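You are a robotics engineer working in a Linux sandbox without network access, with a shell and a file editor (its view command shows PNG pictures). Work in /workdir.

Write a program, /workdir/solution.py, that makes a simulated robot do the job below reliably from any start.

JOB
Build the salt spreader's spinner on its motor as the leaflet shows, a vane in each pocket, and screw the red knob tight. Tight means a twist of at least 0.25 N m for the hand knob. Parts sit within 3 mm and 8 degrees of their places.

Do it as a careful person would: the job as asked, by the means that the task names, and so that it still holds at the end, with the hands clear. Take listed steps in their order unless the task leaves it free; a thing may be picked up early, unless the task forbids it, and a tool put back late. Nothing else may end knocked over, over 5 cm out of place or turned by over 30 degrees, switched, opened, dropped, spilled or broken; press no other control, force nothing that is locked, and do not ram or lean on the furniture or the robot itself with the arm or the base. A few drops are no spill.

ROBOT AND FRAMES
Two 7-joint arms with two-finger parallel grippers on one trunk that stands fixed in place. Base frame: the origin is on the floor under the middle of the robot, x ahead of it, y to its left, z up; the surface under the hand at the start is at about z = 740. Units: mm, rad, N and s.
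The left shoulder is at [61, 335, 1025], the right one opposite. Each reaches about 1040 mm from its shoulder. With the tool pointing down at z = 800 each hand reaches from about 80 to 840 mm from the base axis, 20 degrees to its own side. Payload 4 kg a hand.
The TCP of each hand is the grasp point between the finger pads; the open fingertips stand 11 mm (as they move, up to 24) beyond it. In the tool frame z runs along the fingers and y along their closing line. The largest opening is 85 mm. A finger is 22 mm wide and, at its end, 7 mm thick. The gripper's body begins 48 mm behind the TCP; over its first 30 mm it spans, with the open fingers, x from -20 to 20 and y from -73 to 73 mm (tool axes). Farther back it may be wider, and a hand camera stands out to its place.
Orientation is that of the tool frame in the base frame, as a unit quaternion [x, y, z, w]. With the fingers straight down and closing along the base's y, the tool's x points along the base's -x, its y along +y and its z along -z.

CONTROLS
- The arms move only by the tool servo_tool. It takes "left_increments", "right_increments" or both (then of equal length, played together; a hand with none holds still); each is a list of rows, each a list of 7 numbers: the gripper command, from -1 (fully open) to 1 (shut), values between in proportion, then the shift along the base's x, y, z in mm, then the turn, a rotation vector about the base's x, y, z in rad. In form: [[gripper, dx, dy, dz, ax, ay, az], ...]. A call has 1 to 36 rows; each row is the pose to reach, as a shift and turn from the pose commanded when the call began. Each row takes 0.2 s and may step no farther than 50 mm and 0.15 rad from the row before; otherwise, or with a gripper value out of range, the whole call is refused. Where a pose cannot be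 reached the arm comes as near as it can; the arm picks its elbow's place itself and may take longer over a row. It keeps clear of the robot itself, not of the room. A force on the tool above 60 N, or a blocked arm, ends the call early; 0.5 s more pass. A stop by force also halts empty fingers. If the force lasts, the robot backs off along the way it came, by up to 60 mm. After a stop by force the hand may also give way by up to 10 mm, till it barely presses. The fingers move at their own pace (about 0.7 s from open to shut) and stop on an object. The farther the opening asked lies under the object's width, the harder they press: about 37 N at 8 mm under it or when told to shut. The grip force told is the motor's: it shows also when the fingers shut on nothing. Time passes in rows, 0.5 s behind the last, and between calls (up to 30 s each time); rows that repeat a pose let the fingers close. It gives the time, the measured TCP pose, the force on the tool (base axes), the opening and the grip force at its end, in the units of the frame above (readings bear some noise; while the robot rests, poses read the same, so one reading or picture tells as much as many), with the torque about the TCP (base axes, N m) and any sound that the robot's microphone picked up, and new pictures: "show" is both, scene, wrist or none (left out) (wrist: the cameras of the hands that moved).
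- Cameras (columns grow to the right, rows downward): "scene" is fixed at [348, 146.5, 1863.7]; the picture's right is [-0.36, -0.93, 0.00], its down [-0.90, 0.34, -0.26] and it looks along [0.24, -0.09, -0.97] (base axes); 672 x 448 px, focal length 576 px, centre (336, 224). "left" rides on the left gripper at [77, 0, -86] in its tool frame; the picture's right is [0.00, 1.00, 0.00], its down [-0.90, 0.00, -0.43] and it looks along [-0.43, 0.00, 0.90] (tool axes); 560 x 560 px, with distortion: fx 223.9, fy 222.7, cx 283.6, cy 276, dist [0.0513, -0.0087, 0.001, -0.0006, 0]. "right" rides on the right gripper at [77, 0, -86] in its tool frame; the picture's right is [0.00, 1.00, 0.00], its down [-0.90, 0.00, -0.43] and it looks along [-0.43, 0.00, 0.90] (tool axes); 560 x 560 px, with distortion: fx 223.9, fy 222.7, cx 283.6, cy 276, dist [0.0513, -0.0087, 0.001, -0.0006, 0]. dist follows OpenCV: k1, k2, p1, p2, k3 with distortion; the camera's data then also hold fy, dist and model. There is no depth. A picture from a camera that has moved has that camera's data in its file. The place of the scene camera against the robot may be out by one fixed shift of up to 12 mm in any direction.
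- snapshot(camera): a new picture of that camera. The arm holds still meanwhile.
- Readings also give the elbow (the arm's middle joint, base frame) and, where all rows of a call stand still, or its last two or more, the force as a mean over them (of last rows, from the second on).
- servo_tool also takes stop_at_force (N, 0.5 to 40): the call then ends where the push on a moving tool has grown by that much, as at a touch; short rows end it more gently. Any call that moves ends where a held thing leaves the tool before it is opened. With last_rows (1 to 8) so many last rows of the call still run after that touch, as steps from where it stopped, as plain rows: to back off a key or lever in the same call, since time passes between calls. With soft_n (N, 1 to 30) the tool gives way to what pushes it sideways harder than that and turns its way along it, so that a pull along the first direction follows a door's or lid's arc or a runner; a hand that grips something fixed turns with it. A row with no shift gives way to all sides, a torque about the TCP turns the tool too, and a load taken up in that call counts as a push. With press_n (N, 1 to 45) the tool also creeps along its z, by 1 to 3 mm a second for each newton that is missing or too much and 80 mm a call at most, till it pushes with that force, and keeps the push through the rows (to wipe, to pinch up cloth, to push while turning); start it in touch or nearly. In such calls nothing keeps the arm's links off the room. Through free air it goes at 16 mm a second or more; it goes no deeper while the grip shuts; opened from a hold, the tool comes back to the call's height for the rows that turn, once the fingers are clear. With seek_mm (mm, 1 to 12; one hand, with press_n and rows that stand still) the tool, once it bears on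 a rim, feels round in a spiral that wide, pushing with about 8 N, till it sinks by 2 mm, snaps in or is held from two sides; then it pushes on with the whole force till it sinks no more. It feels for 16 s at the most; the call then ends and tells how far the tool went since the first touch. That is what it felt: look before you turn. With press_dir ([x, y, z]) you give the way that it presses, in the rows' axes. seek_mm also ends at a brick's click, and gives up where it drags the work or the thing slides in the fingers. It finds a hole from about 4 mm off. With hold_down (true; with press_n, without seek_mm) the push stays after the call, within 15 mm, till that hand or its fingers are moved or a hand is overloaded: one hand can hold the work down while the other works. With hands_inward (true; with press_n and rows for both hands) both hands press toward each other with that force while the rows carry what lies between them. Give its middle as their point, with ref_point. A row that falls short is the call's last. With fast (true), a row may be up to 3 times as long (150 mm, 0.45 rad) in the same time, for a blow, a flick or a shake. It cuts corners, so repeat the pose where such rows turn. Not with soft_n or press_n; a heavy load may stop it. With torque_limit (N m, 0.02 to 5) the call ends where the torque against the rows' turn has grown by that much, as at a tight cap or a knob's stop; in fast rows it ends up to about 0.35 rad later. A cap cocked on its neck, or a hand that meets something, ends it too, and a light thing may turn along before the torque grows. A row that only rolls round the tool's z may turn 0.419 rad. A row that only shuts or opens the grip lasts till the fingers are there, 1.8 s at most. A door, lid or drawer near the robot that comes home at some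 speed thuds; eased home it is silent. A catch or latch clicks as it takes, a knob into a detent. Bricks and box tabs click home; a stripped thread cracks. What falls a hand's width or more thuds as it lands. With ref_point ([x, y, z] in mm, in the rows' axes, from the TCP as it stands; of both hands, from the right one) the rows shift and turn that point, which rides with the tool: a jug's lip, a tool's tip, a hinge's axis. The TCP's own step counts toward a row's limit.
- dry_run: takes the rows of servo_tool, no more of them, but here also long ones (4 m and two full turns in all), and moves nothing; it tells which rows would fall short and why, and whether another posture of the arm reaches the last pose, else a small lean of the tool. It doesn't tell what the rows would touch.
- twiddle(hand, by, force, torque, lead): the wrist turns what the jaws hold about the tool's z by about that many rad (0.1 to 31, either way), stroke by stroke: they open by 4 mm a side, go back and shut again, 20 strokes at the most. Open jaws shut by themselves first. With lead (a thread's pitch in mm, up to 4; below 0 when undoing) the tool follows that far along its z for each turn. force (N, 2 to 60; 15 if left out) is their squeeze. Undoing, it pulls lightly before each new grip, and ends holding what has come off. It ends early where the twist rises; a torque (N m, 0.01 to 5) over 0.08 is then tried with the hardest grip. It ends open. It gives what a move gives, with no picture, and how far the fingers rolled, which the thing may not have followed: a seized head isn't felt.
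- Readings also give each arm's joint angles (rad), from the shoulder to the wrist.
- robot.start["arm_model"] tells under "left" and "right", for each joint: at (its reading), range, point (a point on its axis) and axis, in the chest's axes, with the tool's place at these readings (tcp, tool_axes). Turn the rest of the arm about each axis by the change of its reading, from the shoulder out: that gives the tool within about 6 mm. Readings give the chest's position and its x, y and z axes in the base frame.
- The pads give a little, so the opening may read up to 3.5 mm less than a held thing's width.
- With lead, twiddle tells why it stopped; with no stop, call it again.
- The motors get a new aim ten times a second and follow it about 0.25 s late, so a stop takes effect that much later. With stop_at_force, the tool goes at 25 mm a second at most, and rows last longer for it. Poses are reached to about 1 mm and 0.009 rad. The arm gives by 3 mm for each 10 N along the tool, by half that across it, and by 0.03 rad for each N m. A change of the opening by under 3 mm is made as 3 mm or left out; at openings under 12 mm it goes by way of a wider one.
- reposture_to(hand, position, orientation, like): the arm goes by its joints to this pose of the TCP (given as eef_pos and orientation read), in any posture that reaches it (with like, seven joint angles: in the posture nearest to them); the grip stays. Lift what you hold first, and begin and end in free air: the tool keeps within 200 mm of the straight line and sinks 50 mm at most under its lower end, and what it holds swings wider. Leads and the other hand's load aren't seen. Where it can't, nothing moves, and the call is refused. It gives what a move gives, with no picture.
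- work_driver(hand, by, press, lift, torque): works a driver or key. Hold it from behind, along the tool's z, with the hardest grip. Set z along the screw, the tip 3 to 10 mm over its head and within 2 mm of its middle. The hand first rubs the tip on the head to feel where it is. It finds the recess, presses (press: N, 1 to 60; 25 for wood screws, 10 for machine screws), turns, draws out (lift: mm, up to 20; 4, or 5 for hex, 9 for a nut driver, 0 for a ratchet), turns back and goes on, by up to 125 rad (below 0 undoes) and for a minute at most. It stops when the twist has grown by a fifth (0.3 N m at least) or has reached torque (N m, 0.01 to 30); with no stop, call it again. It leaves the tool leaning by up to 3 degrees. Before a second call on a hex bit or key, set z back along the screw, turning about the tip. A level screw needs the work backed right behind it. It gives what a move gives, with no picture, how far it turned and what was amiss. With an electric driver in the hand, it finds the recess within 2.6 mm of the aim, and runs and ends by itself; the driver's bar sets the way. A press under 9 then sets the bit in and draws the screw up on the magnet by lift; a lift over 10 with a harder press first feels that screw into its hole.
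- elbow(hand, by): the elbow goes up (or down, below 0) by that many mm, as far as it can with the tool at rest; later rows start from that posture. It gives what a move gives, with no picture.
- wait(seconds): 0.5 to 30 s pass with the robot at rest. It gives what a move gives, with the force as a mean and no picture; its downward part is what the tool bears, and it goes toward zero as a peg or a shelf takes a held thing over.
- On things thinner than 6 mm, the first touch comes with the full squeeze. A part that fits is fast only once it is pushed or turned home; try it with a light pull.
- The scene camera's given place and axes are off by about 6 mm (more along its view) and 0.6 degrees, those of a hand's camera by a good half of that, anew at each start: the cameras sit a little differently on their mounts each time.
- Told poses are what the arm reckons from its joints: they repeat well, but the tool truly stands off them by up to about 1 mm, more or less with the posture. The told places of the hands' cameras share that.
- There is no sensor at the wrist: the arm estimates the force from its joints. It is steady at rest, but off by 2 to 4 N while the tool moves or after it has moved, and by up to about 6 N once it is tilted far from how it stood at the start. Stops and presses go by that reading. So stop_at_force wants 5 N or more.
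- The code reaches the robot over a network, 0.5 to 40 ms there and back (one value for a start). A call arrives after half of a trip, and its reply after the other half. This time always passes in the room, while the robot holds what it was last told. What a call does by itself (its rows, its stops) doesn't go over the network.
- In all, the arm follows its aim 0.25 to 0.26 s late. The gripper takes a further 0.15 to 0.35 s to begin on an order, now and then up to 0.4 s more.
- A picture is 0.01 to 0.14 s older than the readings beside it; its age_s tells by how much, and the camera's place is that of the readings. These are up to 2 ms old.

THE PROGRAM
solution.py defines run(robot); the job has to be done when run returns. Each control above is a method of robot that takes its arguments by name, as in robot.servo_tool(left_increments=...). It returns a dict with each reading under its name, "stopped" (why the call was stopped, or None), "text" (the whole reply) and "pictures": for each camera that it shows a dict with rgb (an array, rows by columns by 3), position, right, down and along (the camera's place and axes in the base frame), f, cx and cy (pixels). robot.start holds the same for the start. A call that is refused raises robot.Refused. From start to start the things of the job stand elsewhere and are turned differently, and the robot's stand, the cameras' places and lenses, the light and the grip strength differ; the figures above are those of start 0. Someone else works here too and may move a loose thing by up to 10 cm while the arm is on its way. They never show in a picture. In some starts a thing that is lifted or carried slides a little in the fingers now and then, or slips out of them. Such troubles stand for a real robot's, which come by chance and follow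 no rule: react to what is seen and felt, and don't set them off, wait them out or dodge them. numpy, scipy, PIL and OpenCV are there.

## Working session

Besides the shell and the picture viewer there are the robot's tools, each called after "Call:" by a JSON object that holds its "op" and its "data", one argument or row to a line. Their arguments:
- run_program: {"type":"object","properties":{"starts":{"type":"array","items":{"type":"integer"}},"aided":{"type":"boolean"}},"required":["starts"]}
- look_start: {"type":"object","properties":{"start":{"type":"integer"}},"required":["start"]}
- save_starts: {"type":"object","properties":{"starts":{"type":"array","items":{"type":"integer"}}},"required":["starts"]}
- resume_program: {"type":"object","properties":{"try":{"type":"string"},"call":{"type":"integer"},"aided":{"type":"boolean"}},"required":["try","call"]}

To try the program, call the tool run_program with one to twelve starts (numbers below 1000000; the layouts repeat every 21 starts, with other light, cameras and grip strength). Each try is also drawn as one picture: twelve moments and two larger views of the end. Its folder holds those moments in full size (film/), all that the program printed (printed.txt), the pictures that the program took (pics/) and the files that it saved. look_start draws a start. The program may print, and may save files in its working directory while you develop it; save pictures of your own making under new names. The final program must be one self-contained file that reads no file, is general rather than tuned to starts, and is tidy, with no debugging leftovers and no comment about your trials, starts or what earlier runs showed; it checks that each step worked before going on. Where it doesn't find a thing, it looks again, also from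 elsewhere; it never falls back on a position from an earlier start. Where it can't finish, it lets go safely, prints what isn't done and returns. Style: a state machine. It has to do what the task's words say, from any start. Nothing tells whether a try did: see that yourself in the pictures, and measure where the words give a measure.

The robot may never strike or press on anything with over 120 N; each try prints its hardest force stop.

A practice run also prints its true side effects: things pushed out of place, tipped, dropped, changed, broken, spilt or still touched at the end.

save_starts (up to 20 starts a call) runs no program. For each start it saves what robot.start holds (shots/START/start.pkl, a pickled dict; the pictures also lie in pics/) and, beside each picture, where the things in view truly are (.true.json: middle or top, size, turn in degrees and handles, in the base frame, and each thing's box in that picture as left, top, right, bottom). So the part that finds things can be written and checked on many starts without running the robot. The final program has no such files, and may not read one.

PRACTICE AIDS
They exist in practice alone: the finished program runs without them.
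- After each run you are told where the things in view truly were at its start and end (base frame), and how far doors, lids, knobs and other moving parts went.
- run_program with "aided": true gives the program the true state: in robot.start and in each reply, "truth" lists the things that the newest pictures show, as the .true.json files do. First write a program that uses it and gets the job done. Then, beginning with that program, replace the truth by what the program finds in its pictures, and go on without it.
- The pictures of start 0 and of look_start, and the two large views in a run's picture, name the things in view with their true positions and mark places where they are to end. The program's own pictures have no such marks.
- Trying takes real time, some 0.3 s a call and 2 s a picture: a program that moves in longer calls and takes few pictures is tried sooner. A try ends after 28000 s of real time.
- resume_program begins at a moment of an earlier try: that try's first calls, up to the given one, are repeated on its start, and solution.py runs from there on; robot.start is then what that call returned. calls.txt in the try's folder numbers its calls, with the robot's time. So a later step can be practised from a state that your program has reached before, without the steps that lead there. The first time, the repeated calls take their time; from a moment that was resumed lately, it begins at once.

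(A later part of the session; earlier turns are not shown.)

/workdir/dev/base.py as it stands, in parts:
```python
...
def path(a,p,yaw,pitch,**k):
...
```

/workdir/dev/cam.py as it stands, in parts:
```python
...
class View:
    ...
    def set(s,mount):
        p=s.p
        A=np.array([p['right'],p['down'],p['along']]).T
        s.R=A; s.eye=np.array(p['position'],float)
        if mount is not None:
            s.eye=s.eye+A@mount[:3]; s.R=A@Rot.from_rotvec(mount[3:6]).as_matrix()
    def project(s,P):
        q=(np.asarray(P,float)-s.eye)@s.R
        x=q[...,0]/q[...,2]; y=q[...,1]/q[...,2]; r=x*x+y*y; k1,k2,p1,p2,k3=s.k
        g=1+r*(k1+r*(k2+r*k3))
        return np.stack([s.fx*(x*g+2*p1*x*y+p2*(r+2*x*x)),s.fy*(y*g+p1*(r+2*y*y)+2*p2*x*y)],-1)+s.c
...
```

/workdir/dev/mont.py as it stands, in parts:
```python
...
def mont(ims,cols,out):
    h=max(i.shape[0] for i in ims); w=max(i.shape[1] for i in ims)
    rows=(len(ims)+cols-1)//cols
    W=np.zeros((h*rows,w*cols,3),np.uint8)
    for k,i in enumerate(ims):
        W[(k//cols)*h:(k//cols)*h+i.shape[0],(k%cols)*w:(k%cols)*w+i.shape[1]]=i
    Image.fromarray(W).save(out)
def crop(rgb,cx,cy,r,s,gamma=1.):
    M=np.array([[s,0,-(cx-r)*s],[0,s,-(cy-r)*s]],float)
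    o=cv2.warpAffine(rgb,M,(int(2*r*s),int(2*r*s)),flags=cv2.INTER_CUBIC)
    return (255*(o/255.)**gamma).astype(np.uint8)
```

View /tmp/a.png

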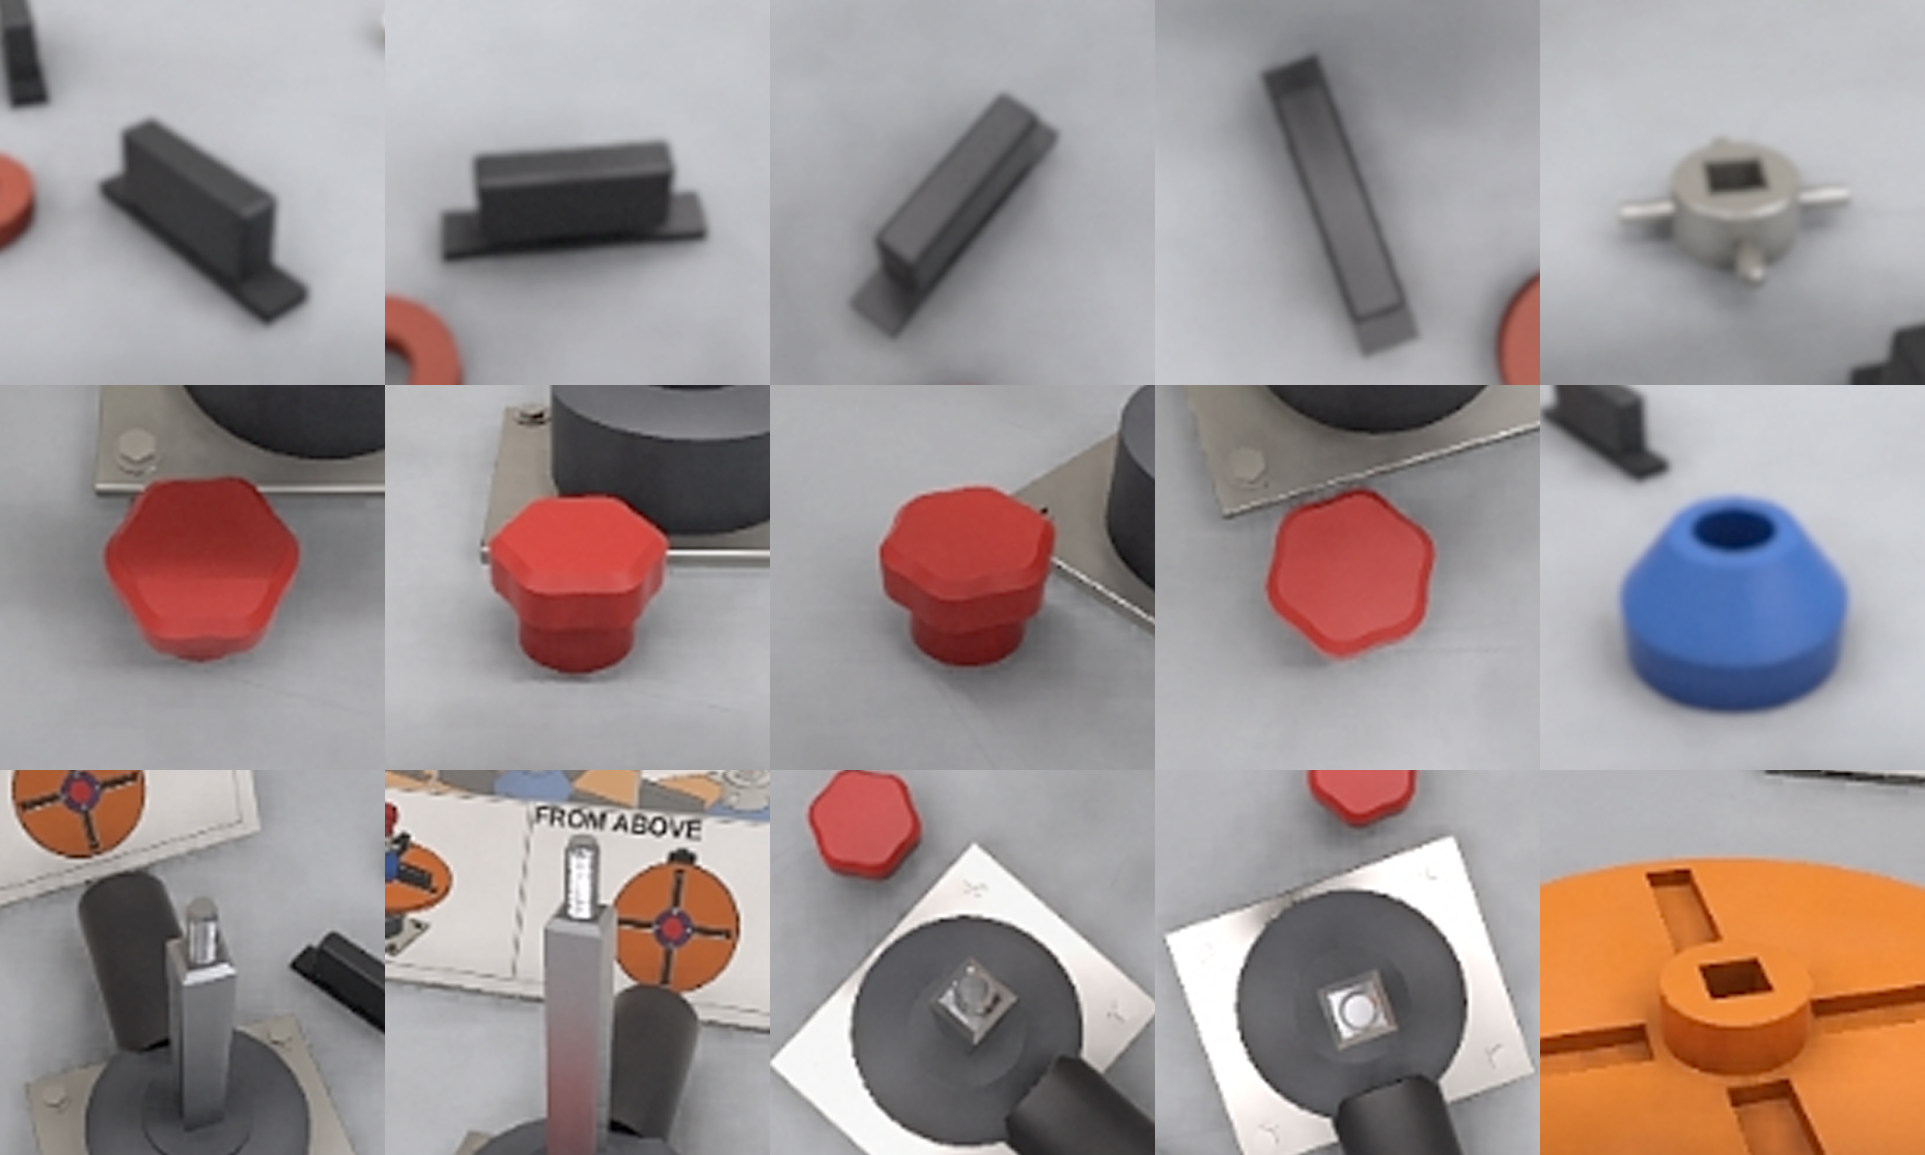

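```bash
cd /workdir; cat > dev/meas.py <<'EOF'
import sys; sys.path.insert(0,'/workdir/dev')
from cam import *; from mont import *
from scipy.optimize import least_squares
np.set_printoptions(precision=2,suppress=True,linewidth=170)
def Rz(a): return Rot.from_rotvec([0,0,a]).as_matrix()
def ring(r,z,n=40,lobe=0):
    a=(np.arange(n)+.5)*2*np.pi/n
    f=lambda a: np.c_[(r+lobe*np.cos(6*a))*np.cos(a),(r+lobe*np.cos(6*a))*np.sin(a),z+0*a]
    return f(a),(f(a+1e-3)-f(a))
def seg(a,b,n):
    a=np.array(a,float);b=np.array(b,float); t=(np.arange(n)+1)/(n+1)
    return a+t[:,None]*(b-a),np.tile(b-a,(n,1))
def cat(L): return np.vstack([l[0] for l in L]),np.vstack([l[1] for l in L])
def rect(x0,x1,y0,y1,z,nx=5,ny=5):
    return cat([seg([x0,y0,z],[x1,y0,z],nx),seg([x0,y1,z],[x1,y1,z],nx),seg([x0,y0,z],[x0,y1,z],ny),seg([x1,y0,z],[x1,y1,z],ny)])
def sq(h,z,n=4): return rect(-h,h,-h,h,z,n,n)
def posts(hx,hy,z0,z1,n): return cat([seg([a*hx,b*hy,z0],[a*hx,b*hy,z1],n) for a in(-1,1) for b in(-1,1)])
def sil(r0,z0,r1,z1,e,n):
    k=(r1-r0)/(z1-z0); re=r0+k*(e[2]-z0); c=np.clip(re/np.hypot(e[0],e[1]),-1,1); a0=np.arctan2(e[1],e[0])
    return cat([seg([r0*np.cos(a),r0*np.sin(a),z0],[r1*np.cos(a),r1*np.sin(a),z1],n) for a in (a0+np.arccos(c),a0-np.arccos(c))])
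def turn(E,k): 
    return cat([(E[0]@Rz(i*2*np.pi/k).T,E[1]@Rz(i*2*np.pi/k).T) for i in range(k)])
rad=lambda P: np.hypot(P[...,0],P[...,1])
cheb=lambda P: np.maximum(abs(P[...,0]),abs(P[...,1]))
zin=lambda P,a,b:(P[...,2]>a)&(P[...,2]<b)
box=lambda P,hx,hy,a,b:(abs(P[...,0])<hx)&(abs(P[...,1])<hy)&zin(P,a,b)
M={}
M['seal']=(dict(R=21,r=10.5),lambda d,e:cat([ring(d['R'],10),ring(d['R'],0),ring(d['r'],10,24),ring(d['r'],0,24)]),lambda d,P:(rad(P)<d['R'])&(rad(P)>d['r'])&zin(P,0,10))
M['washer']=(dict(R=17,r=10.5),lambda d,e:cat([ring(d['R'],8),ring(d['r'],8,24)]),lambda d,P:(rad(P)<d['R'])&(rad(P)>d['r'])&zin(P,0,8))
M['hub']=(dict(R=26,h=7.5),lambda d,e:cat([ring(d['R'],20),sq(d['h'],20)]),lambda d,P:(rad(P)<d['R'])&(cheb(P)>d['h'])&zin(P,0,20))
M['agit']=(dict(R=16,h=7.5),lambda d,e:cat([ring(d['R'],18),sq(d['h'],18)]),lambda d,P:(rad(P)<d['R'])&(cheb(P)>d['h'])&zin(P,0,18))
M['cone']=(dict(R=29,r=10.5,t=15,z=14),lambda d,e:cat([ring(d['R'],0),ring(d['R'],d['z']),ring(d['t'],34,24),ring(d['r'],34,24),sil(d['R'],d['z'],d['t'],34,e,5),sil(d['R'],0,d['R'],d['z'],e,3)]),
   lambda d,P:(rad(P)<np.interp(P[...,2],[d['z'],34],[d['R'],d['t']]))&(rad(P)>d['r'])&zin(P,0,34))
M['vane']=(dict(L=34.5,W=7,l=24,w=5,f=4),lambda d,e:cat([rect(-d['L'],d['L'],-d['W'],d['W'],0,14,3),rect(-d['L'],d['L'],-d['W'],d['W'],d['f'],14,3),rect(-d['l'],d['l'],-d['w'],d['w'],28,12,3),posts(d['l'],d['w'],d['f'],28,5)]),
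   lambda d,P:box(P,d['L'],d['W'],0,d['f'])|box(P,d['l'],d['w'],0,28))
M['knob']=(dict(R=19.5,lobe=1.3,z0=15,z1=28,n=14,t=17),lambda d,e:cat([ring(d['R'],d['z0'],48,d['lobe']),ring(d['R'],d['z1'],48,d['lobe']),ring(d['t'],31,48,d['lobe']),ring(d['n'],0,24),sil(d['n'],0,d['n'],d['z0'],e,3)]),
   lambda d,P:((rad(P)<np.interp(P[...,2],[d['z1'],31],[d['R'],d['t']])+d['lobe']*np.cos(6*np.arctan2(P[...,1],P[...,0])))&zin(P,d['z0'],31))|((rad(P)<d['n'])&zin(P,0,20)))
M['disc']=(dict(R=99.5,t=10,b=18,h=7.5,p0=20,p1=90,pw=7.5),lambda d,e:cat([ring(d['R'],d['t'],80),ring(d['R'],0,80),ring(d['b'],24,30),ring(d['b'],d['t'],30),sq(d['h'],24),turn(rect(d['p0'],d['p1'],-d['pw'],d['pw'],d['t'],12,3),4)]),
   lambda d,P:((rad(P)<d['R'])&zin(P,0,d['t']))|((rad(P)<d['b'])&zin(P,0,24)&(cheb(P)>d['h'])))
M['motor']=(dict(px=50,py=60,pz=4,G=40,gz=44,c=19,cz=48,h=7,sz=146,s=4,top=165),lambda d,e:cat([rect(-d['px'],d['px'],-d['py'],d['py'],d['pz'],14,16),ring(d['G'],d['pz'],50),ring(d['G'],d['gz'],50),sil(d['G'],d['pz'],d['G'],d['gz'],e,6),ring(d['c'],d['cz'],24),posts(d['h'],d['h'],d['cz'],d['sz'],16),sq(d['h'],d['sz'],4),sil(d['s'],d['sz'],d['s'],d['top'],e,5),ring(d['s']-1,d['top'],10)]),
   lambda d,P:box(P,d['px'],d['py'],0,d['pz'])|((rad(P)<d['G'])&zin(P,0,d['gz']))|((rad(P)<d['c'])&zin(P,0,d['cz']))|box(P,d['h'],d['h'],0,d['sz'])|((rad(P)<d['s'])&zin(P,0,d['top']))|((P[...,0]>30)&(P[...,0]<115)&(np.hypot(P[...,1],P[...,2]-26)<22)))
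STEPS=np.cumsum(np.linspace(.5,4,60))+.5
def hand_block(v,P):
    Rt=v.p['R']; Q=(P-v.p['tcp'])@Rt; E=(v.eye-v.p['tcp'])@Rt
    t=np.linspace(0,1,80)[None,:,None]; S=Q[:,None]*(1-t)+E*t; g=v.p['gap']/2
    x,y,z=abs(S[...,0]),abs(S[...,1]),S[...,2]
    return (((x<14)&(y>g-3)&(y<g+18)&(z<15)&(z>-40))|((x<22)&(y<75)&(z<-22)&((y>g-(-22-z))))).any(1)
def visible(name,d,P,e):
    u=e-P; u/=np.linalg.norm(u,axis=1)[:,None]
    return ~M[name][2](d,P[:,None]+u[:,None]*STEPS[None,:,None]).any(1)
def search(v,uv,nrm,rng):
    o=np.arange(-rng-1,rng+1.01,.25); tg=nrm[:,::-1]*[1,-1]
    prof=0
    for t in (-1,0,1):
        g=(uv[:,None]+nrm[:,None]*o[None,:,None]+t*tg[:,None]).astype(np.float32)
        prof=prof+cv2.remap(v.img,g[...,0],g[...,1],cv2.INTER_CUBIC)/3
    D=np.linalg.norm(prof[:,4:]-prof[:,:-4],axis=2); o=o[2:-2]
    pk=(D[:,1:-1]>=D[:,2:])&(D[:,1:-1]>D[:,:-2])
    S=np.where(pk,D[:,1:-1]*np.exp(-.5*(o[1:-1]/rng*1.3)**2),0); i=S.argmax(1)+1; k=np.arange(len(i))
    a,b,c=D[k,i-1],D[k,i],D[k,i+1]
    return o[i]+.25*.5*(a-c)/np.minimum(a-2*b+c,-1e-6),np.where(S.max(1)>0,b,0)
def bundle(objs,obs,z0=740.,mount=None,free=True,rngs=(7,5,3,2,2,1.5,1.5),out=None,fixz=False):
    # objs: name->[x,y,yaw]; obs: list (view,name)
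    names=list(objs); dims={n:dict(M[n][0]) for n in names}
    keys=[(n,k) for n in names for k in dims[n]]
    x=np.r_[np.zeros(6) if mount is None else mount,z0,np.concatenate([objs[n] for n in names]),[dims[n][k] for n,k in keys]]
    x0=x.copy(); no=7+3*len(names)
    def world(x,v,n):
        v.set(x[:6]); d={k:x[no+i] for i,(m,k) in enumerate(keys) if m==n}
        px,py,yaw=x[7+3*names.index(n):][:3]; R=Rz(yaw); t=np.array([px,py,x[6]])
        e=(v.eye-t)@R; P,T=M[n][1](d,e); return P@R.T+t,T@R.T,P,d,e
    for it,rng in enumerate(rngs):
        D=[]
        for v,n in obs:
            W,T,P,d,e=world(x,v,n); uv=v.project(W); T=T/np.maximum(np.linalg.norm(T,axis=1),1e-9)[:,None]
            tg=v.project(W+T*.1)-uv; l=np.linalg.norm(tg,axis=1); ok=visible(n,d,P,e)&~hand_block(v,W)&(l>1e-2)&(uv.min(1)>8)&(uv.max(1)<552)
            nr=(tg/np.maximum(l,1e-9)[:,None])[:,::-1]*[1,-1]
            off,st=search(v,uv[ok],nr[ok],rng); g=st>3
            idx=np.flatnonzero(ok)[g]; D.append((idx,nr[idx],uv[idx]+nr[idx]*off[g,None],np.minimum(st[g]/15,1)))
        sig=np.r_[4,4,4,.01,.01,.01,.01 if fixz else 5,np.tile([10,10,.3],len(names)),np.ones(len(keys))*(3 if free and it>=1 else .01)]
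        def res(x):
            return np.concatenate([w*((v.project(world(x,v,n)[0][idx])-q)*nr).sum(1) for (v,n),(idx,nr,q,w) in zip(obs,D)]+[.3*(x-x0)/sig])
        s=least_squares(res,x,loss='cauchy',f_scale=rng/4,x_scale=np.r_[1,1,1,.005,.005,.005,1,np.tile([1,1,.02],len(names)),np.ones(len(keys))],max_nfev=6); x=s.x
    r=res(x); print('mad',np.median(abs(r))*1.48,'mount',x[:3],np.degrees(x[3:6]),'z',x[6])
    for i,n in enumerate(names): print(n,x[7+3*i:9+3*i],np.degrees(x[9+3*i]),{k:round(float(x[no+j]),2) for j,(m,k) in enumerate(keys) if m==n})
    if out:
        ims=[]
        for (v,n),(idx,nr,q,w) in zip(obs,D):
            uv=v.project(world(x,v,n)[0][idx]); c=(uv.max(0)+uv.min(0))/2; r=np.ptp(uv,axis=0).max()/2+8; s=160/r
            im=crop(v.rgb,c[0],c[1],r,s,.8)[:320,:320].copy()
            for u in uv: cv2.circle(im,tuple(int(round(a*4)) for a in (u-c+r)*s),4,(0,255,0),-1,cv2.LINE_AA,2)
            ims.append(im)
        mont(ims,6,out)
    return x
def load(run,n):
    v=View(pickle.load(open(f'/workdir/runs/{run}/v_{n}.pkl','rb'))); v.img=cv2.GaussianBlur(v.rgb.astype(np.float32),(0,0),.6); return v
EOF
cat > dev/m1.py <<'EOF'
from meas import *
r='004_start15'; rd=np.radians
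obs=[(load(r,f'motor{i}'),'motor') for i in (0,1,2,3,7,8)]+[(load(r,f'disc{i}'),'disc') for i in range(6)]+[(load(r,f'knob{i}'),'knob') for i in range(4)]
x=bundle(dict(motor=[660,0,0],disc=[581,289,rd(-59)],knob=[580,32,rd(-88)]),obs,out='/tmp/a.png')
obs=[(load(r,f'{n}{i}'),n) for n in ['seal','hub','cone','vane','washer'] for i in range(5)]+[(load(r,f'agit{i}'),'agit') for i in (1,4)]
x=bundle(dict(seal=[593,-165,0],hub=[465,-138,rd(-66)],cone=[448,-251,0],vane=[567,-225,rd(28)],washer=[672,-340,0],agit=[773,-163,rd(-94)]),obs,out='/tmp/b.png')
EOF
cd dev; time python3 m1.py
```

```text
mad 0.31606136386770955 mount [ 3.18  0.62 -0.25] [ 0.14 -0.18 -0.32] z 738.6500736840065
motor [658.7    0.36] 0.23059133797119502 {'px': 49.38, 'py': 59.25, 'pz': 5.6, 'G': 40.73, 'gz': 36.77, 'c': 19.89, 'cz': 45.63, 'h': 6.99, 'sz': 143.59, 's': 3.82, 'top': 166.09}
disc [579.84 289.66] -58.6853555629471 {'R': 99.36, 't': 9.36, 'b': 17.74, 'h': 7.42, 'p0': 20.88, 'p1': 90.79, 'pw': 7.48}
knob [577.16  32.71] -87.42187685007717 {'R': 18.65, 'lobe': 0.95, 'z0': 18.43, 'z1': 28.38, 'n': 13.31, 't': 19.64}
mad 0.357186831510842 mount [  1.05   2.33 -10.68] [ 0.05 -0.26  0.27] z 740.2343661863906
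seal [ 593.07 -163.84] 1.08932755030075 {'R': 21.06, 'r': 10.86}
hub [ 465.24 -137.23] -66.01706818468892 {'R': 26.23, 'h': 7.15}
cone [ 448.46 -249.95] -0.13188648810926742 {'R': 29.25, 'r': 10.24, 't': 16.34, 'z': 15.56}
vane [ 567.89 -224.33] 27.576401506995264 {'L': 35.11, 'W': 6.89, 'l': 23.76, 'w': 5.79, 'f': 1.51}
washer [ 672.02 -339.22] 0.4129545576272927 {'R': 17.22, 'r': 10.57}
agit [ 773.12 -162.36] -93.82425852353927 {'R': 15.98, 'h': 7.16}
real	0m24.904s
user	0m29.940s
sys	0m0.371s
```

View /tmp/a.png

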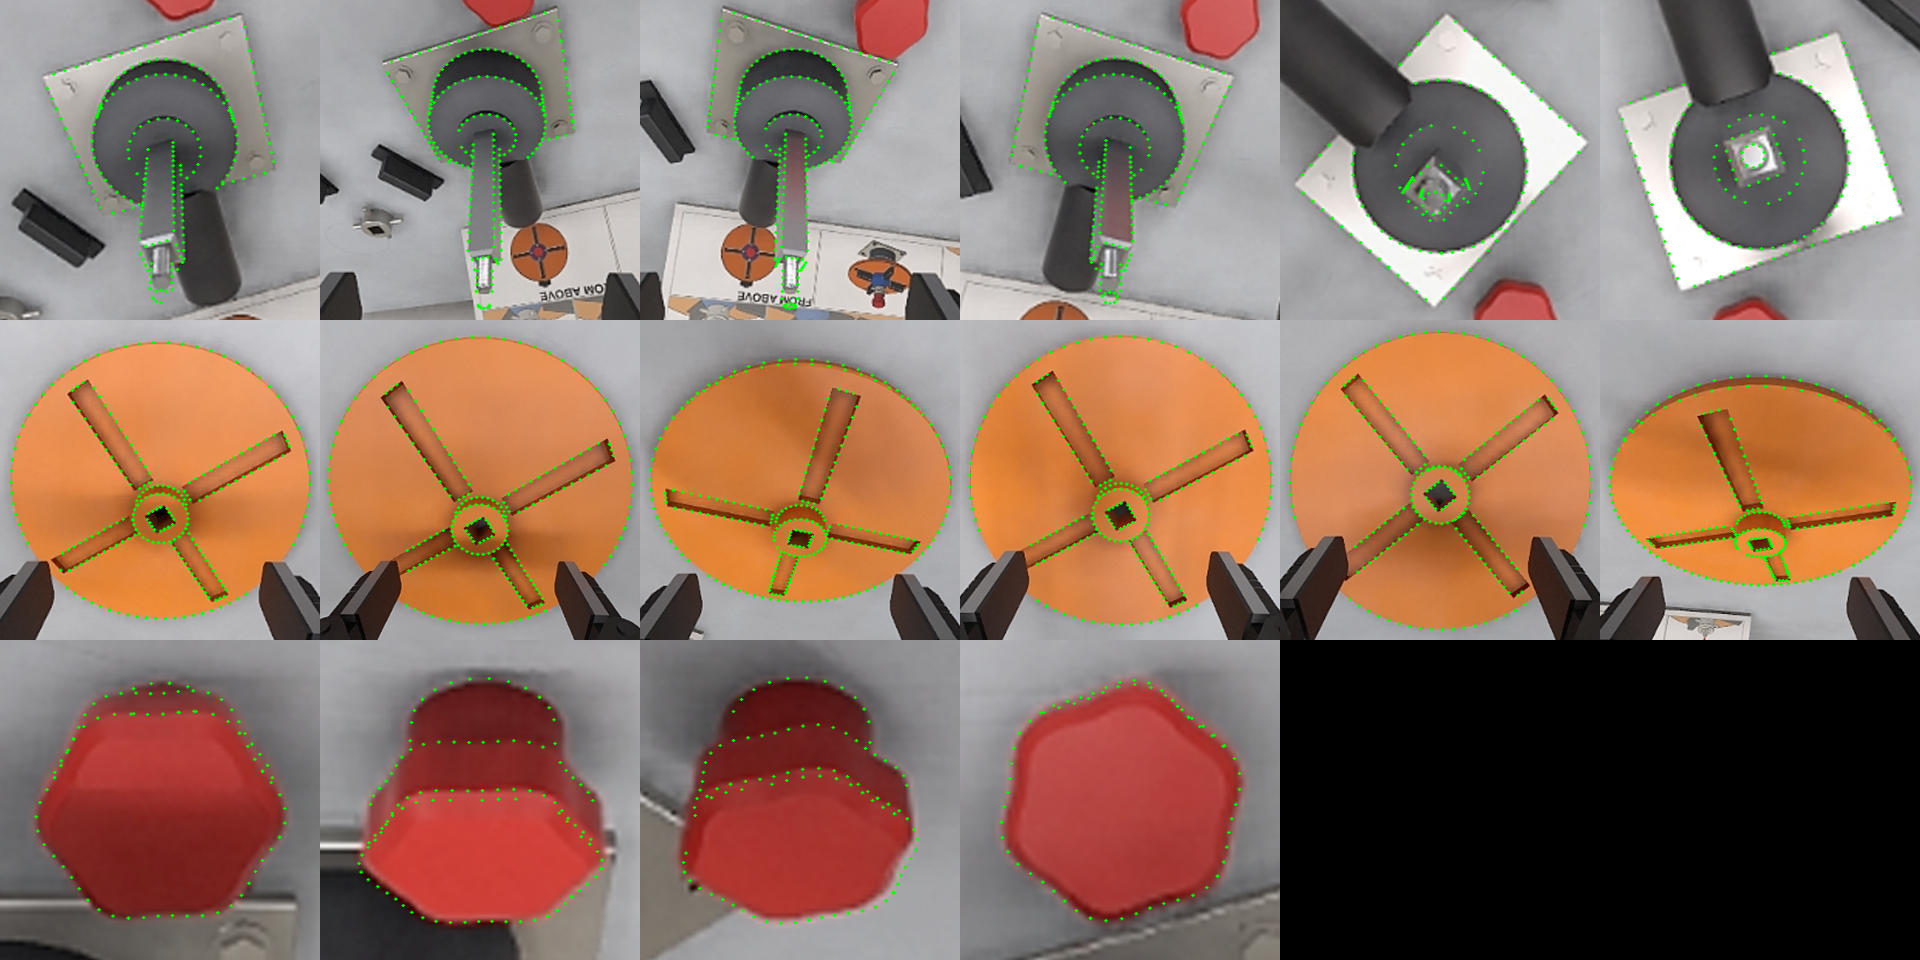

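```bash
cd /workdir/dev; cat > m1.py <<'EOF'
from meas import *
r='004_start15'; rd=np.radians
M['motor'][0].update(pz=4,gz=36,cz=40,sz=137,top=156,c=20)
M['knob'][0].update(R=19.7,lobe=1.2,z0=17,z1=28,n=14,t=17.5)
obs=[(load(r,f'motor{i}'),'motor') for i in (0,1,2,3,7,8)]+[(load(r,f'disc{i}'),'disc') for i in range(6)]+[(load(r,f'knob{i}'),'knob') for i in range(4)]
x=bundle(dict(motor=[659,0,0],disc=[580,289.6,rd(-59)],knob=[579,32.5,rd(-88)]),obs,out='/tmp/a.png',mount=np.r_[3.18,.62,-.25,np.radians([.14,-.18,-.32])],z0=739,rngs=(3,3,2,2,1.5,1.5,1.5))
ims=[]
for v,n in obs[:6]:
    v.set(x[:6]); c=v.project([x[7],x[8],x[6]+145]); s=8; rr=22
    im=crop(v.rgb,c[0],c[1],rr,s,.8).copy()
    for z in range(130,165,5):
        u=v.project([x[7],x[8],x[6]+z]); cv2.circle(im,tuple(int(a) for a in (u-c+rr)*s),2,(0,255,0) if z%10 else (255,0,0),-1)
    for z in (135,137,139):
      for u in v.project(np.array([[a,b,z] for a in(-7,7) for b in (-7,7)])+[x[7],x[8],x[6]]): cv2.circle(im,tuple(int(a) for a in (u-c+rr)*s),1,(0,0,255),-1)
    ims.append(im)
mont(ims,6,'/tmp/b.png')
r='003_start0'
obs=[(load(r,f'{n}{i}'),n) for n in ['seal','hub','cone','vane','washer','agit'] for i in range(3)]
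M['vane'][0].update(f=3,w=5.5)
x=bundle(dict(seal=[540,-212,0],hub=[450,-138,rd(-112)],cone=[505,-331,0],vane=[646,-241,rd(20)],washer=[766,-266,0],agit=[629,-92,rd(-54)]),obs,out='/tmp/c.png')
EOF
python3 m1.py; python3 -c "
from PIL import Image
a=Image.open('/tmp/a.png').crop((0,0,1920,320)); k=Image.open('/tmp/a.png').crop((0,640,1280,960)); b=Image.open('/tmp/b.png'); c=Image.open('/tmp/c.png').crop((0,320,1920,640))
W=Image.new('RGB',(2112,1312)); W.paste(a,(0,0)); W.paste(b,(0,320)); W.paste(k,(0,672)); W.paste(c,(0,992)); W.save('/tmp/a.png')"
```

```text
mad 0.293921720945819 mount [ 3.22  0.8  -0.36] [ 0.17 -0.19 -0.31] z 739.3325798930185
motor [658.7    0.37] 0.21979039459173885 {'px': 49.4, 'py': 59.27, 'pz': 4.92, 'G': 40.74, 'gz': 36.13, 'c': 20.27, 'cz': 41.72, 'h': 7.04, 'sz': 138.43, 's': 4.0, 'top': 158.09}
disc [579.79 289.66] -58.702215427663695 {'R': 99.3, 't': 8.89, 'b': 17.72, 'h': 7.39, 'p0': 20.84, 'p1': 90.71, 'pw': 7.48}
knob [578.28  32.87] -87.48113118148196 {'R': 19.82, 'lobe': 0.9, 'z0': 18.13, 'z1': 28.01, 'n': 14.44, 't': 17.11}
mad 0.3348031253790166 mount [ 2.53  3.14 -5.02] [ 0.51 -0.35  0.54] z 746.4091026668679
seal [ 539.96 -212.76] 0.006233553678528883 {'R': 20.7, 'r': 10.79}
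hub [ 449.7 -138.8] -112.72237123333498 {'R': 25.84, 'h': 7.12}
cone [ 504.88 -331.85] 2.7308750740159278 {'R': 28.95, 'r': 10.12, 't': 15.97, 'z': 15.48}
vane [ 645.52 -241.39] 19.814065780722608 {'L': 33.89, 'W': 6.56, 'l': 23.51, 'w': 5.7, 'f': 0.05}
washer [ 766.08 -266.34] -0.004259172343175756 {'R': 17.02, 'r': 10.51}
agit [628.49 -93.03] -54.744563419050266 {'R': 15.82, 'h': 7.22}
```

View /tmp/a.png

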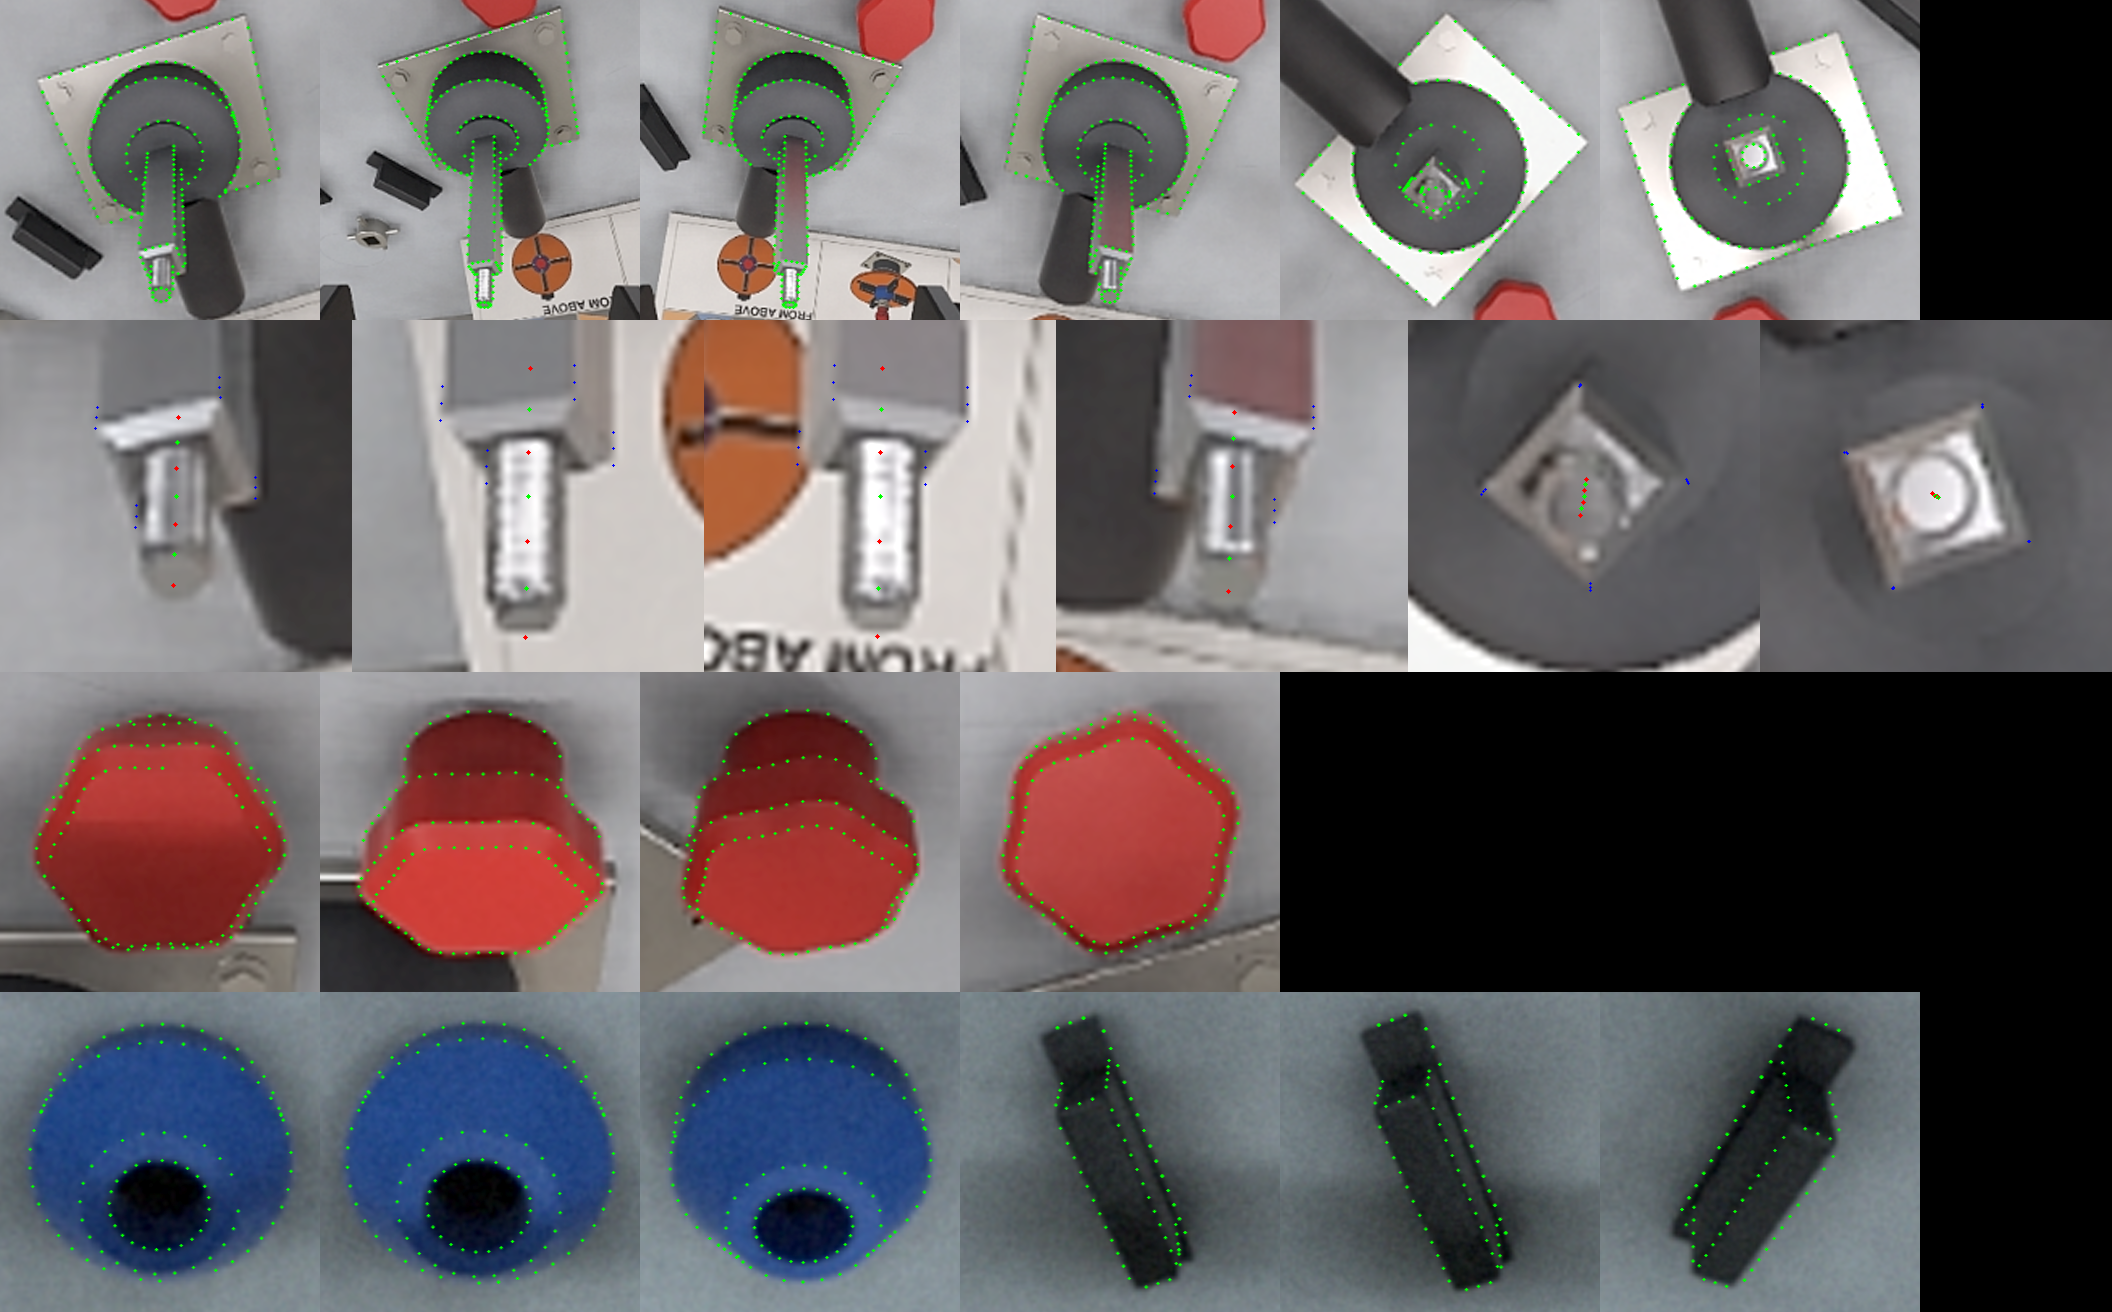

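```bash
cd /workdir/dev; cat > m2.py <<'EOF'
from meas import *
r='004_start15'
ims=[]
def draw(v,mount,c,rr=50,s=6):
    v.set(mount); im=crop(v.rgb,c[0],c[1],rr,s,.6).copy(); g=v.p['gap']/2; tip=11+55.5*(np.sqrt(1-((g-5.5)/57)**2)-.76)
    for sg in (-1,1):
        E=cat([rect(-11,11,sg*g,sg*(g+7),tip,10,4)]+[seg([x,sg*y,tip],[x,sg*y,tip-37.5],12) for x in(-11,11) for y in (g,g+7)])[0]
        for u in v.project(E@v.p['R'].T+v.p['tcp']): cv2.circle(im,tuple(int(round(a)) for a in (u-c+rr)*s),1,(0,255,0),-1)
    return im
mL=np.r_[3.22,.8,-.36,np.radians([.17,-.19,-.31])]; mR=np.r_[1.05,2.33,-10.68,np.radians([.05,-.26,.27])]
ims=[draw(load(r,'knob3'),mL,np.array([180,355])),draw(load(r,'knob3'),mL,np.array([380,355])),draw(load(r,'fing85'),mR,np.array([195,350])),draw(load(r,'fing85'),mR,np.array([375,350])),draw(load(r,'fing42'),mR,np.array([285,340])),draw(load(r,'fing12'),mR,np.array([285,340]))]
mont(ims,3,'/tmp/a.png')
EOF
python3 m2.py
```

```text
(no output)
```

View /tmp/a.png

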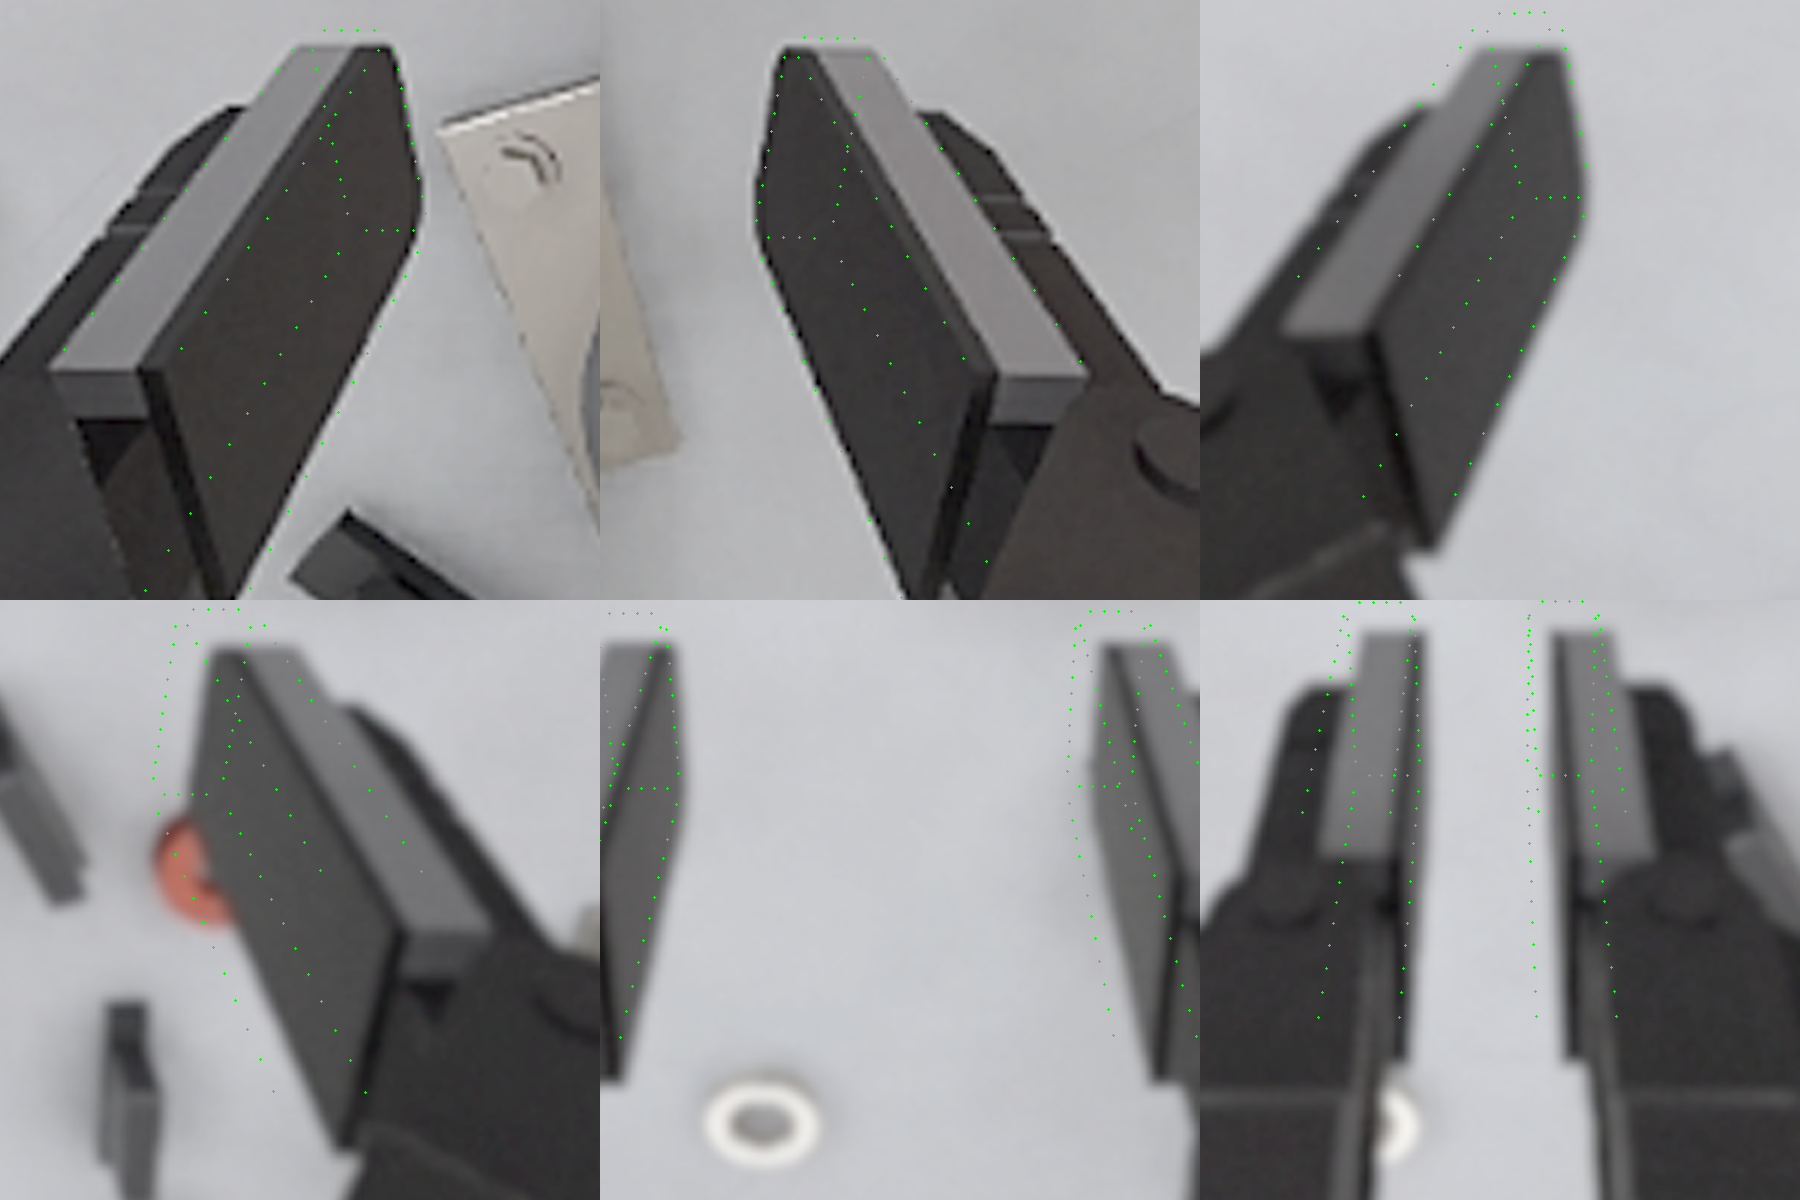

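```bash
cd /workdir/dev; cat > m3.py <<'EOF'
from meas import *
import glob
# joint fit of pad dimensions and per-camera mount from the start pictures and run 004
def padE(d,g):
    tip=d[0]+55.5*(np.sqrt(1-((g-5.5)/57)**2)-.76)*d[5]; L=[]
    g=g+d[4]
    for s in (-1,1):
        L+=[seg([d[1],s*(g+1),tip],[d[1],s*(g+d[2]-1),tip],4),seg([d[1]-1,s*g,tip],[-d[6]+1,s*g,tip],8),seg([-d[6],s*g,tip-2],[-d[6],s*g,tip-32],12),seg([d[1],s*(g+d[2]),tip-1],[d[1],s*(g+d[2]),tip-36],12),seg([d[1],s*(g+2),tip-d[3]],[d[1],s*(g+d[2]-1),tip-d[3]],3)]
    return cat(L)
def fitpads(views,mount,d,free,rngs=(6,4,3,2,1.5,1.5),rs=1e-4):
    x=np.r_[mount,d]; x0=x.copy()
    for rng in rngs:
        D=[]
        for v in views:
            v.set(x[:6]); P,T=padE(x[6:],v.p['gap']/2); W=P@v.p['R'].T+v.p['tcp']; T=T@v.p['R'].T; T/=np.linalg.norm(T,axis=1)[:,None]
            uv=v.project(W); tg=v.project(W+.1*T)-uv; nr=(tg/np.linalg.norm(tg,axis=1)[:,None])[:,::-1]*[1,-1]
            off,st=search(v,uv,nr,rng); D.append((nr,uv+nr*off[:,None],np.minimum(st/15,1)))
        def res(x):
            o=[]
            for v,(nr,q,w) in zip(views,D):
                v.set(x[:6]); P,T=padE(x[6:],v.p['gap']/2); o.append(w*((v.project(P@v.p['R'].T+v.p['tcp'])-q)*nr).sum(1))
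            return np.concatenate(o+[.3*(x-x0)/np.r_[10,10,10,rs,rs,rs,free]])
        x=least_squares(res,x,loss='cauchy',f_scale=rng/4,x_scale=np.r_[1,1,1,.005,.005,.005,np.ones(7)]).x
    print('mad %.2f'%(np.median(abs(res(x)))*1.48),x[:3],np.degrees(x[3:6]),x[6:]); return x
if __name__=='__main__':
    r='004_start15'
    mL=np.r_[3.22,.8,-.36,np.radians([.17,-.19,-.31])]; mR=np.r_[1.05,2.33,-10.68,np.radians([.05,-.26,.27])]
    d=np.array([11,11,7,37.5,0,1,11.]); fx=np.ones(7)*1e-3
    VL=[load(r,n) for n in ['knob3','knob0','motor7','motor8']]; VR=[load(r,n) for n in ['fing85','fing58','fing42','fing30','fing12','seal0','hub0']]
    fitpads(VL,mL,d,fx); x=fitpads(VR,mR,d,fx)
    fitpads(VL,mL,d,np.r_[1e-3,1e-3,1,1,1e-3,1e-3,1]); fitpads(VR,x[:6],d,np.r_[1e-3,1e-3,1,1,1,.1,1]); fitpads(VR,x[:6],d,np.r_[1e-3,1e-3,1,1,1,.1,1],rs=.01)
    for s in range(10):
        S=pickle.load(open(f'../shots/{s}/start.pkl','rb'))
        for h in ['left','right']:
            p=dict(S['pictures'][h]); p['tcp']=np.array(S[h+'_eef_pos']); p['R']=Rot.from_quat(S[h+'_orientation']).as_matrix(); p['gap']=S[h+'_finger_gap']
            v=View(p); v.img=cv2.GaussianBlur(v.rgb.astype(np.float32),(0,0),.6); print(s,h,end=' '); fitpads([v],np.zeros(6),d,fx,rngs=(14,10,6,4,3,2,1.5,1.5))
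EOF
python3 m3.py | cut -c1-130
```

```text
mad 0.52 [ 3.29  1.07 -0.56] [ 0.17 -0.19 -0.31] [11.  11.   7.  37.5  0.   1.  11. ]
mad 0.56 [-0.7   7.39 -7.83] [ 3.34 -0.26  0.27] [11.  11.   7.  37.5  0.   1.  11. ]
mad 0.34 [ 3.39 -0.55 -1.63] [ 0.17 -0.19 -0.31] [11.   11.    8.39 34.99  0.    1.    8.38]
mad 0.32 [-0.67  6.95 -9.08] [ 3.34 -0.26  0.26] [11.   11.    7.08 37.55  0.3   1.05  9.61]
mad 0.33 [-1.37  5.35 -8.49] [ 2.59 -0.    0.08] [11.   11.    7.17 36.77  0.2   1.03  9.41]
0 left mad 0.29 [-3.04 -0.59 -3.63] [0. 0. 0.] [11.  11.   7.  37.5  0.   1.  11. ]
0 right mad 0.32 [ 2.46 -0.99  1.6 ] [ 0. -0. -0.] [11.  11.   7.  37.5  0.   1.  11. ]
1 left mad 0.39 [-1.83  3.04  8.77] [ 0. -0. -0.] [11.  11.   7.  37.5  0.   1.  11. ]
1 right mad 0.24 [ 4.37 -0.07  2.06] [0. 0. 0.] [11.  11.   7.  37.5  0.   1.  11. ]
2 left mad 0.37 [-2.68  0.76 -6.79] [ 0. -0. -0.] [11.  11.   7.  37.5  0.   1.  11. ]
2 right mad 0.21 [ 3.68 -0.75  4.77] [-0.  0.  0.] [11.  11.   7.  37.5  0.   1.  11. ]
3 left mad 0.30 [ 1.3  -0.54 -0.07] [ 0. -0. -0.] [11.  11.   7.  37.5  0.   1.  11. ]
3 right mad 0.23 [ 1.48  2.04 -0.5 ] [0. 0. 0.] [11.  11.   7.  37.5  0.   1.  11. ]
4 left mad 0.37 [-2.53  0.86  3.  ] [0. 0. 0.] [11.  11.   7.  37.5  0.   1.  11. ]
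4 right mad 0.49 [-2.65 -0.7   4.72] [0. 0. 0.] [11.  11.   7.  37.5  0.   1.  11. ]
5 left mad 0.36 [ 2.12  0.03 -2.85] [-0.  0.  0.] [11.  11.   7.  37.5  0.   1.  11. ]
5 right mad 0.30 [1.93 2.26 1.56] [0. 0. 0.] [11.  11.   7.  37.5  0.   1.  11. ]
6 left mad 0.44 [2.29 3.26 3.52] [0. 0. 0.] [11.  11.   7.  37.5  0.   1.  11. ]
6 right mad 0.27 [-0.3   1.81 -3.75] [-0.  0.  0.] [11.  11.   7.  37.5  0.   1.  11. ]
7 left mad 0.43 [-3.1   1.86 -1.88] [ 0. -0. -0.] [11.  11.   7.  37.5  0.   1.  11. ]
7 right mad 0.50 [-1.83 -4.64  6.93] [ 0. -0. -0.] [11.  11.   7.  37.5  0.   1.  11. ]
8 left mad 0.35 [ 3.15 -0.42  1.24] [0. 0. 0.] [11.  11.   7.  37.5  0.   1.  11. ]
8 right mad 0.23 [2.33 2.78 1.69] [0. 0. 0.] [11.  11.   7.  37.5  0.   1.  11. ]
9 left mad 0.23 [-0.53 -2.14  4.24] [0. 0. 0.] [11.  11.   7.  37.5  0.   1.  11. ]
9 right mad 0.47 [ 1.81 -0.51  2.18] [ 0. -0. -0.] [11.  11.   7.  37.5  0.   1.  11. ]
```

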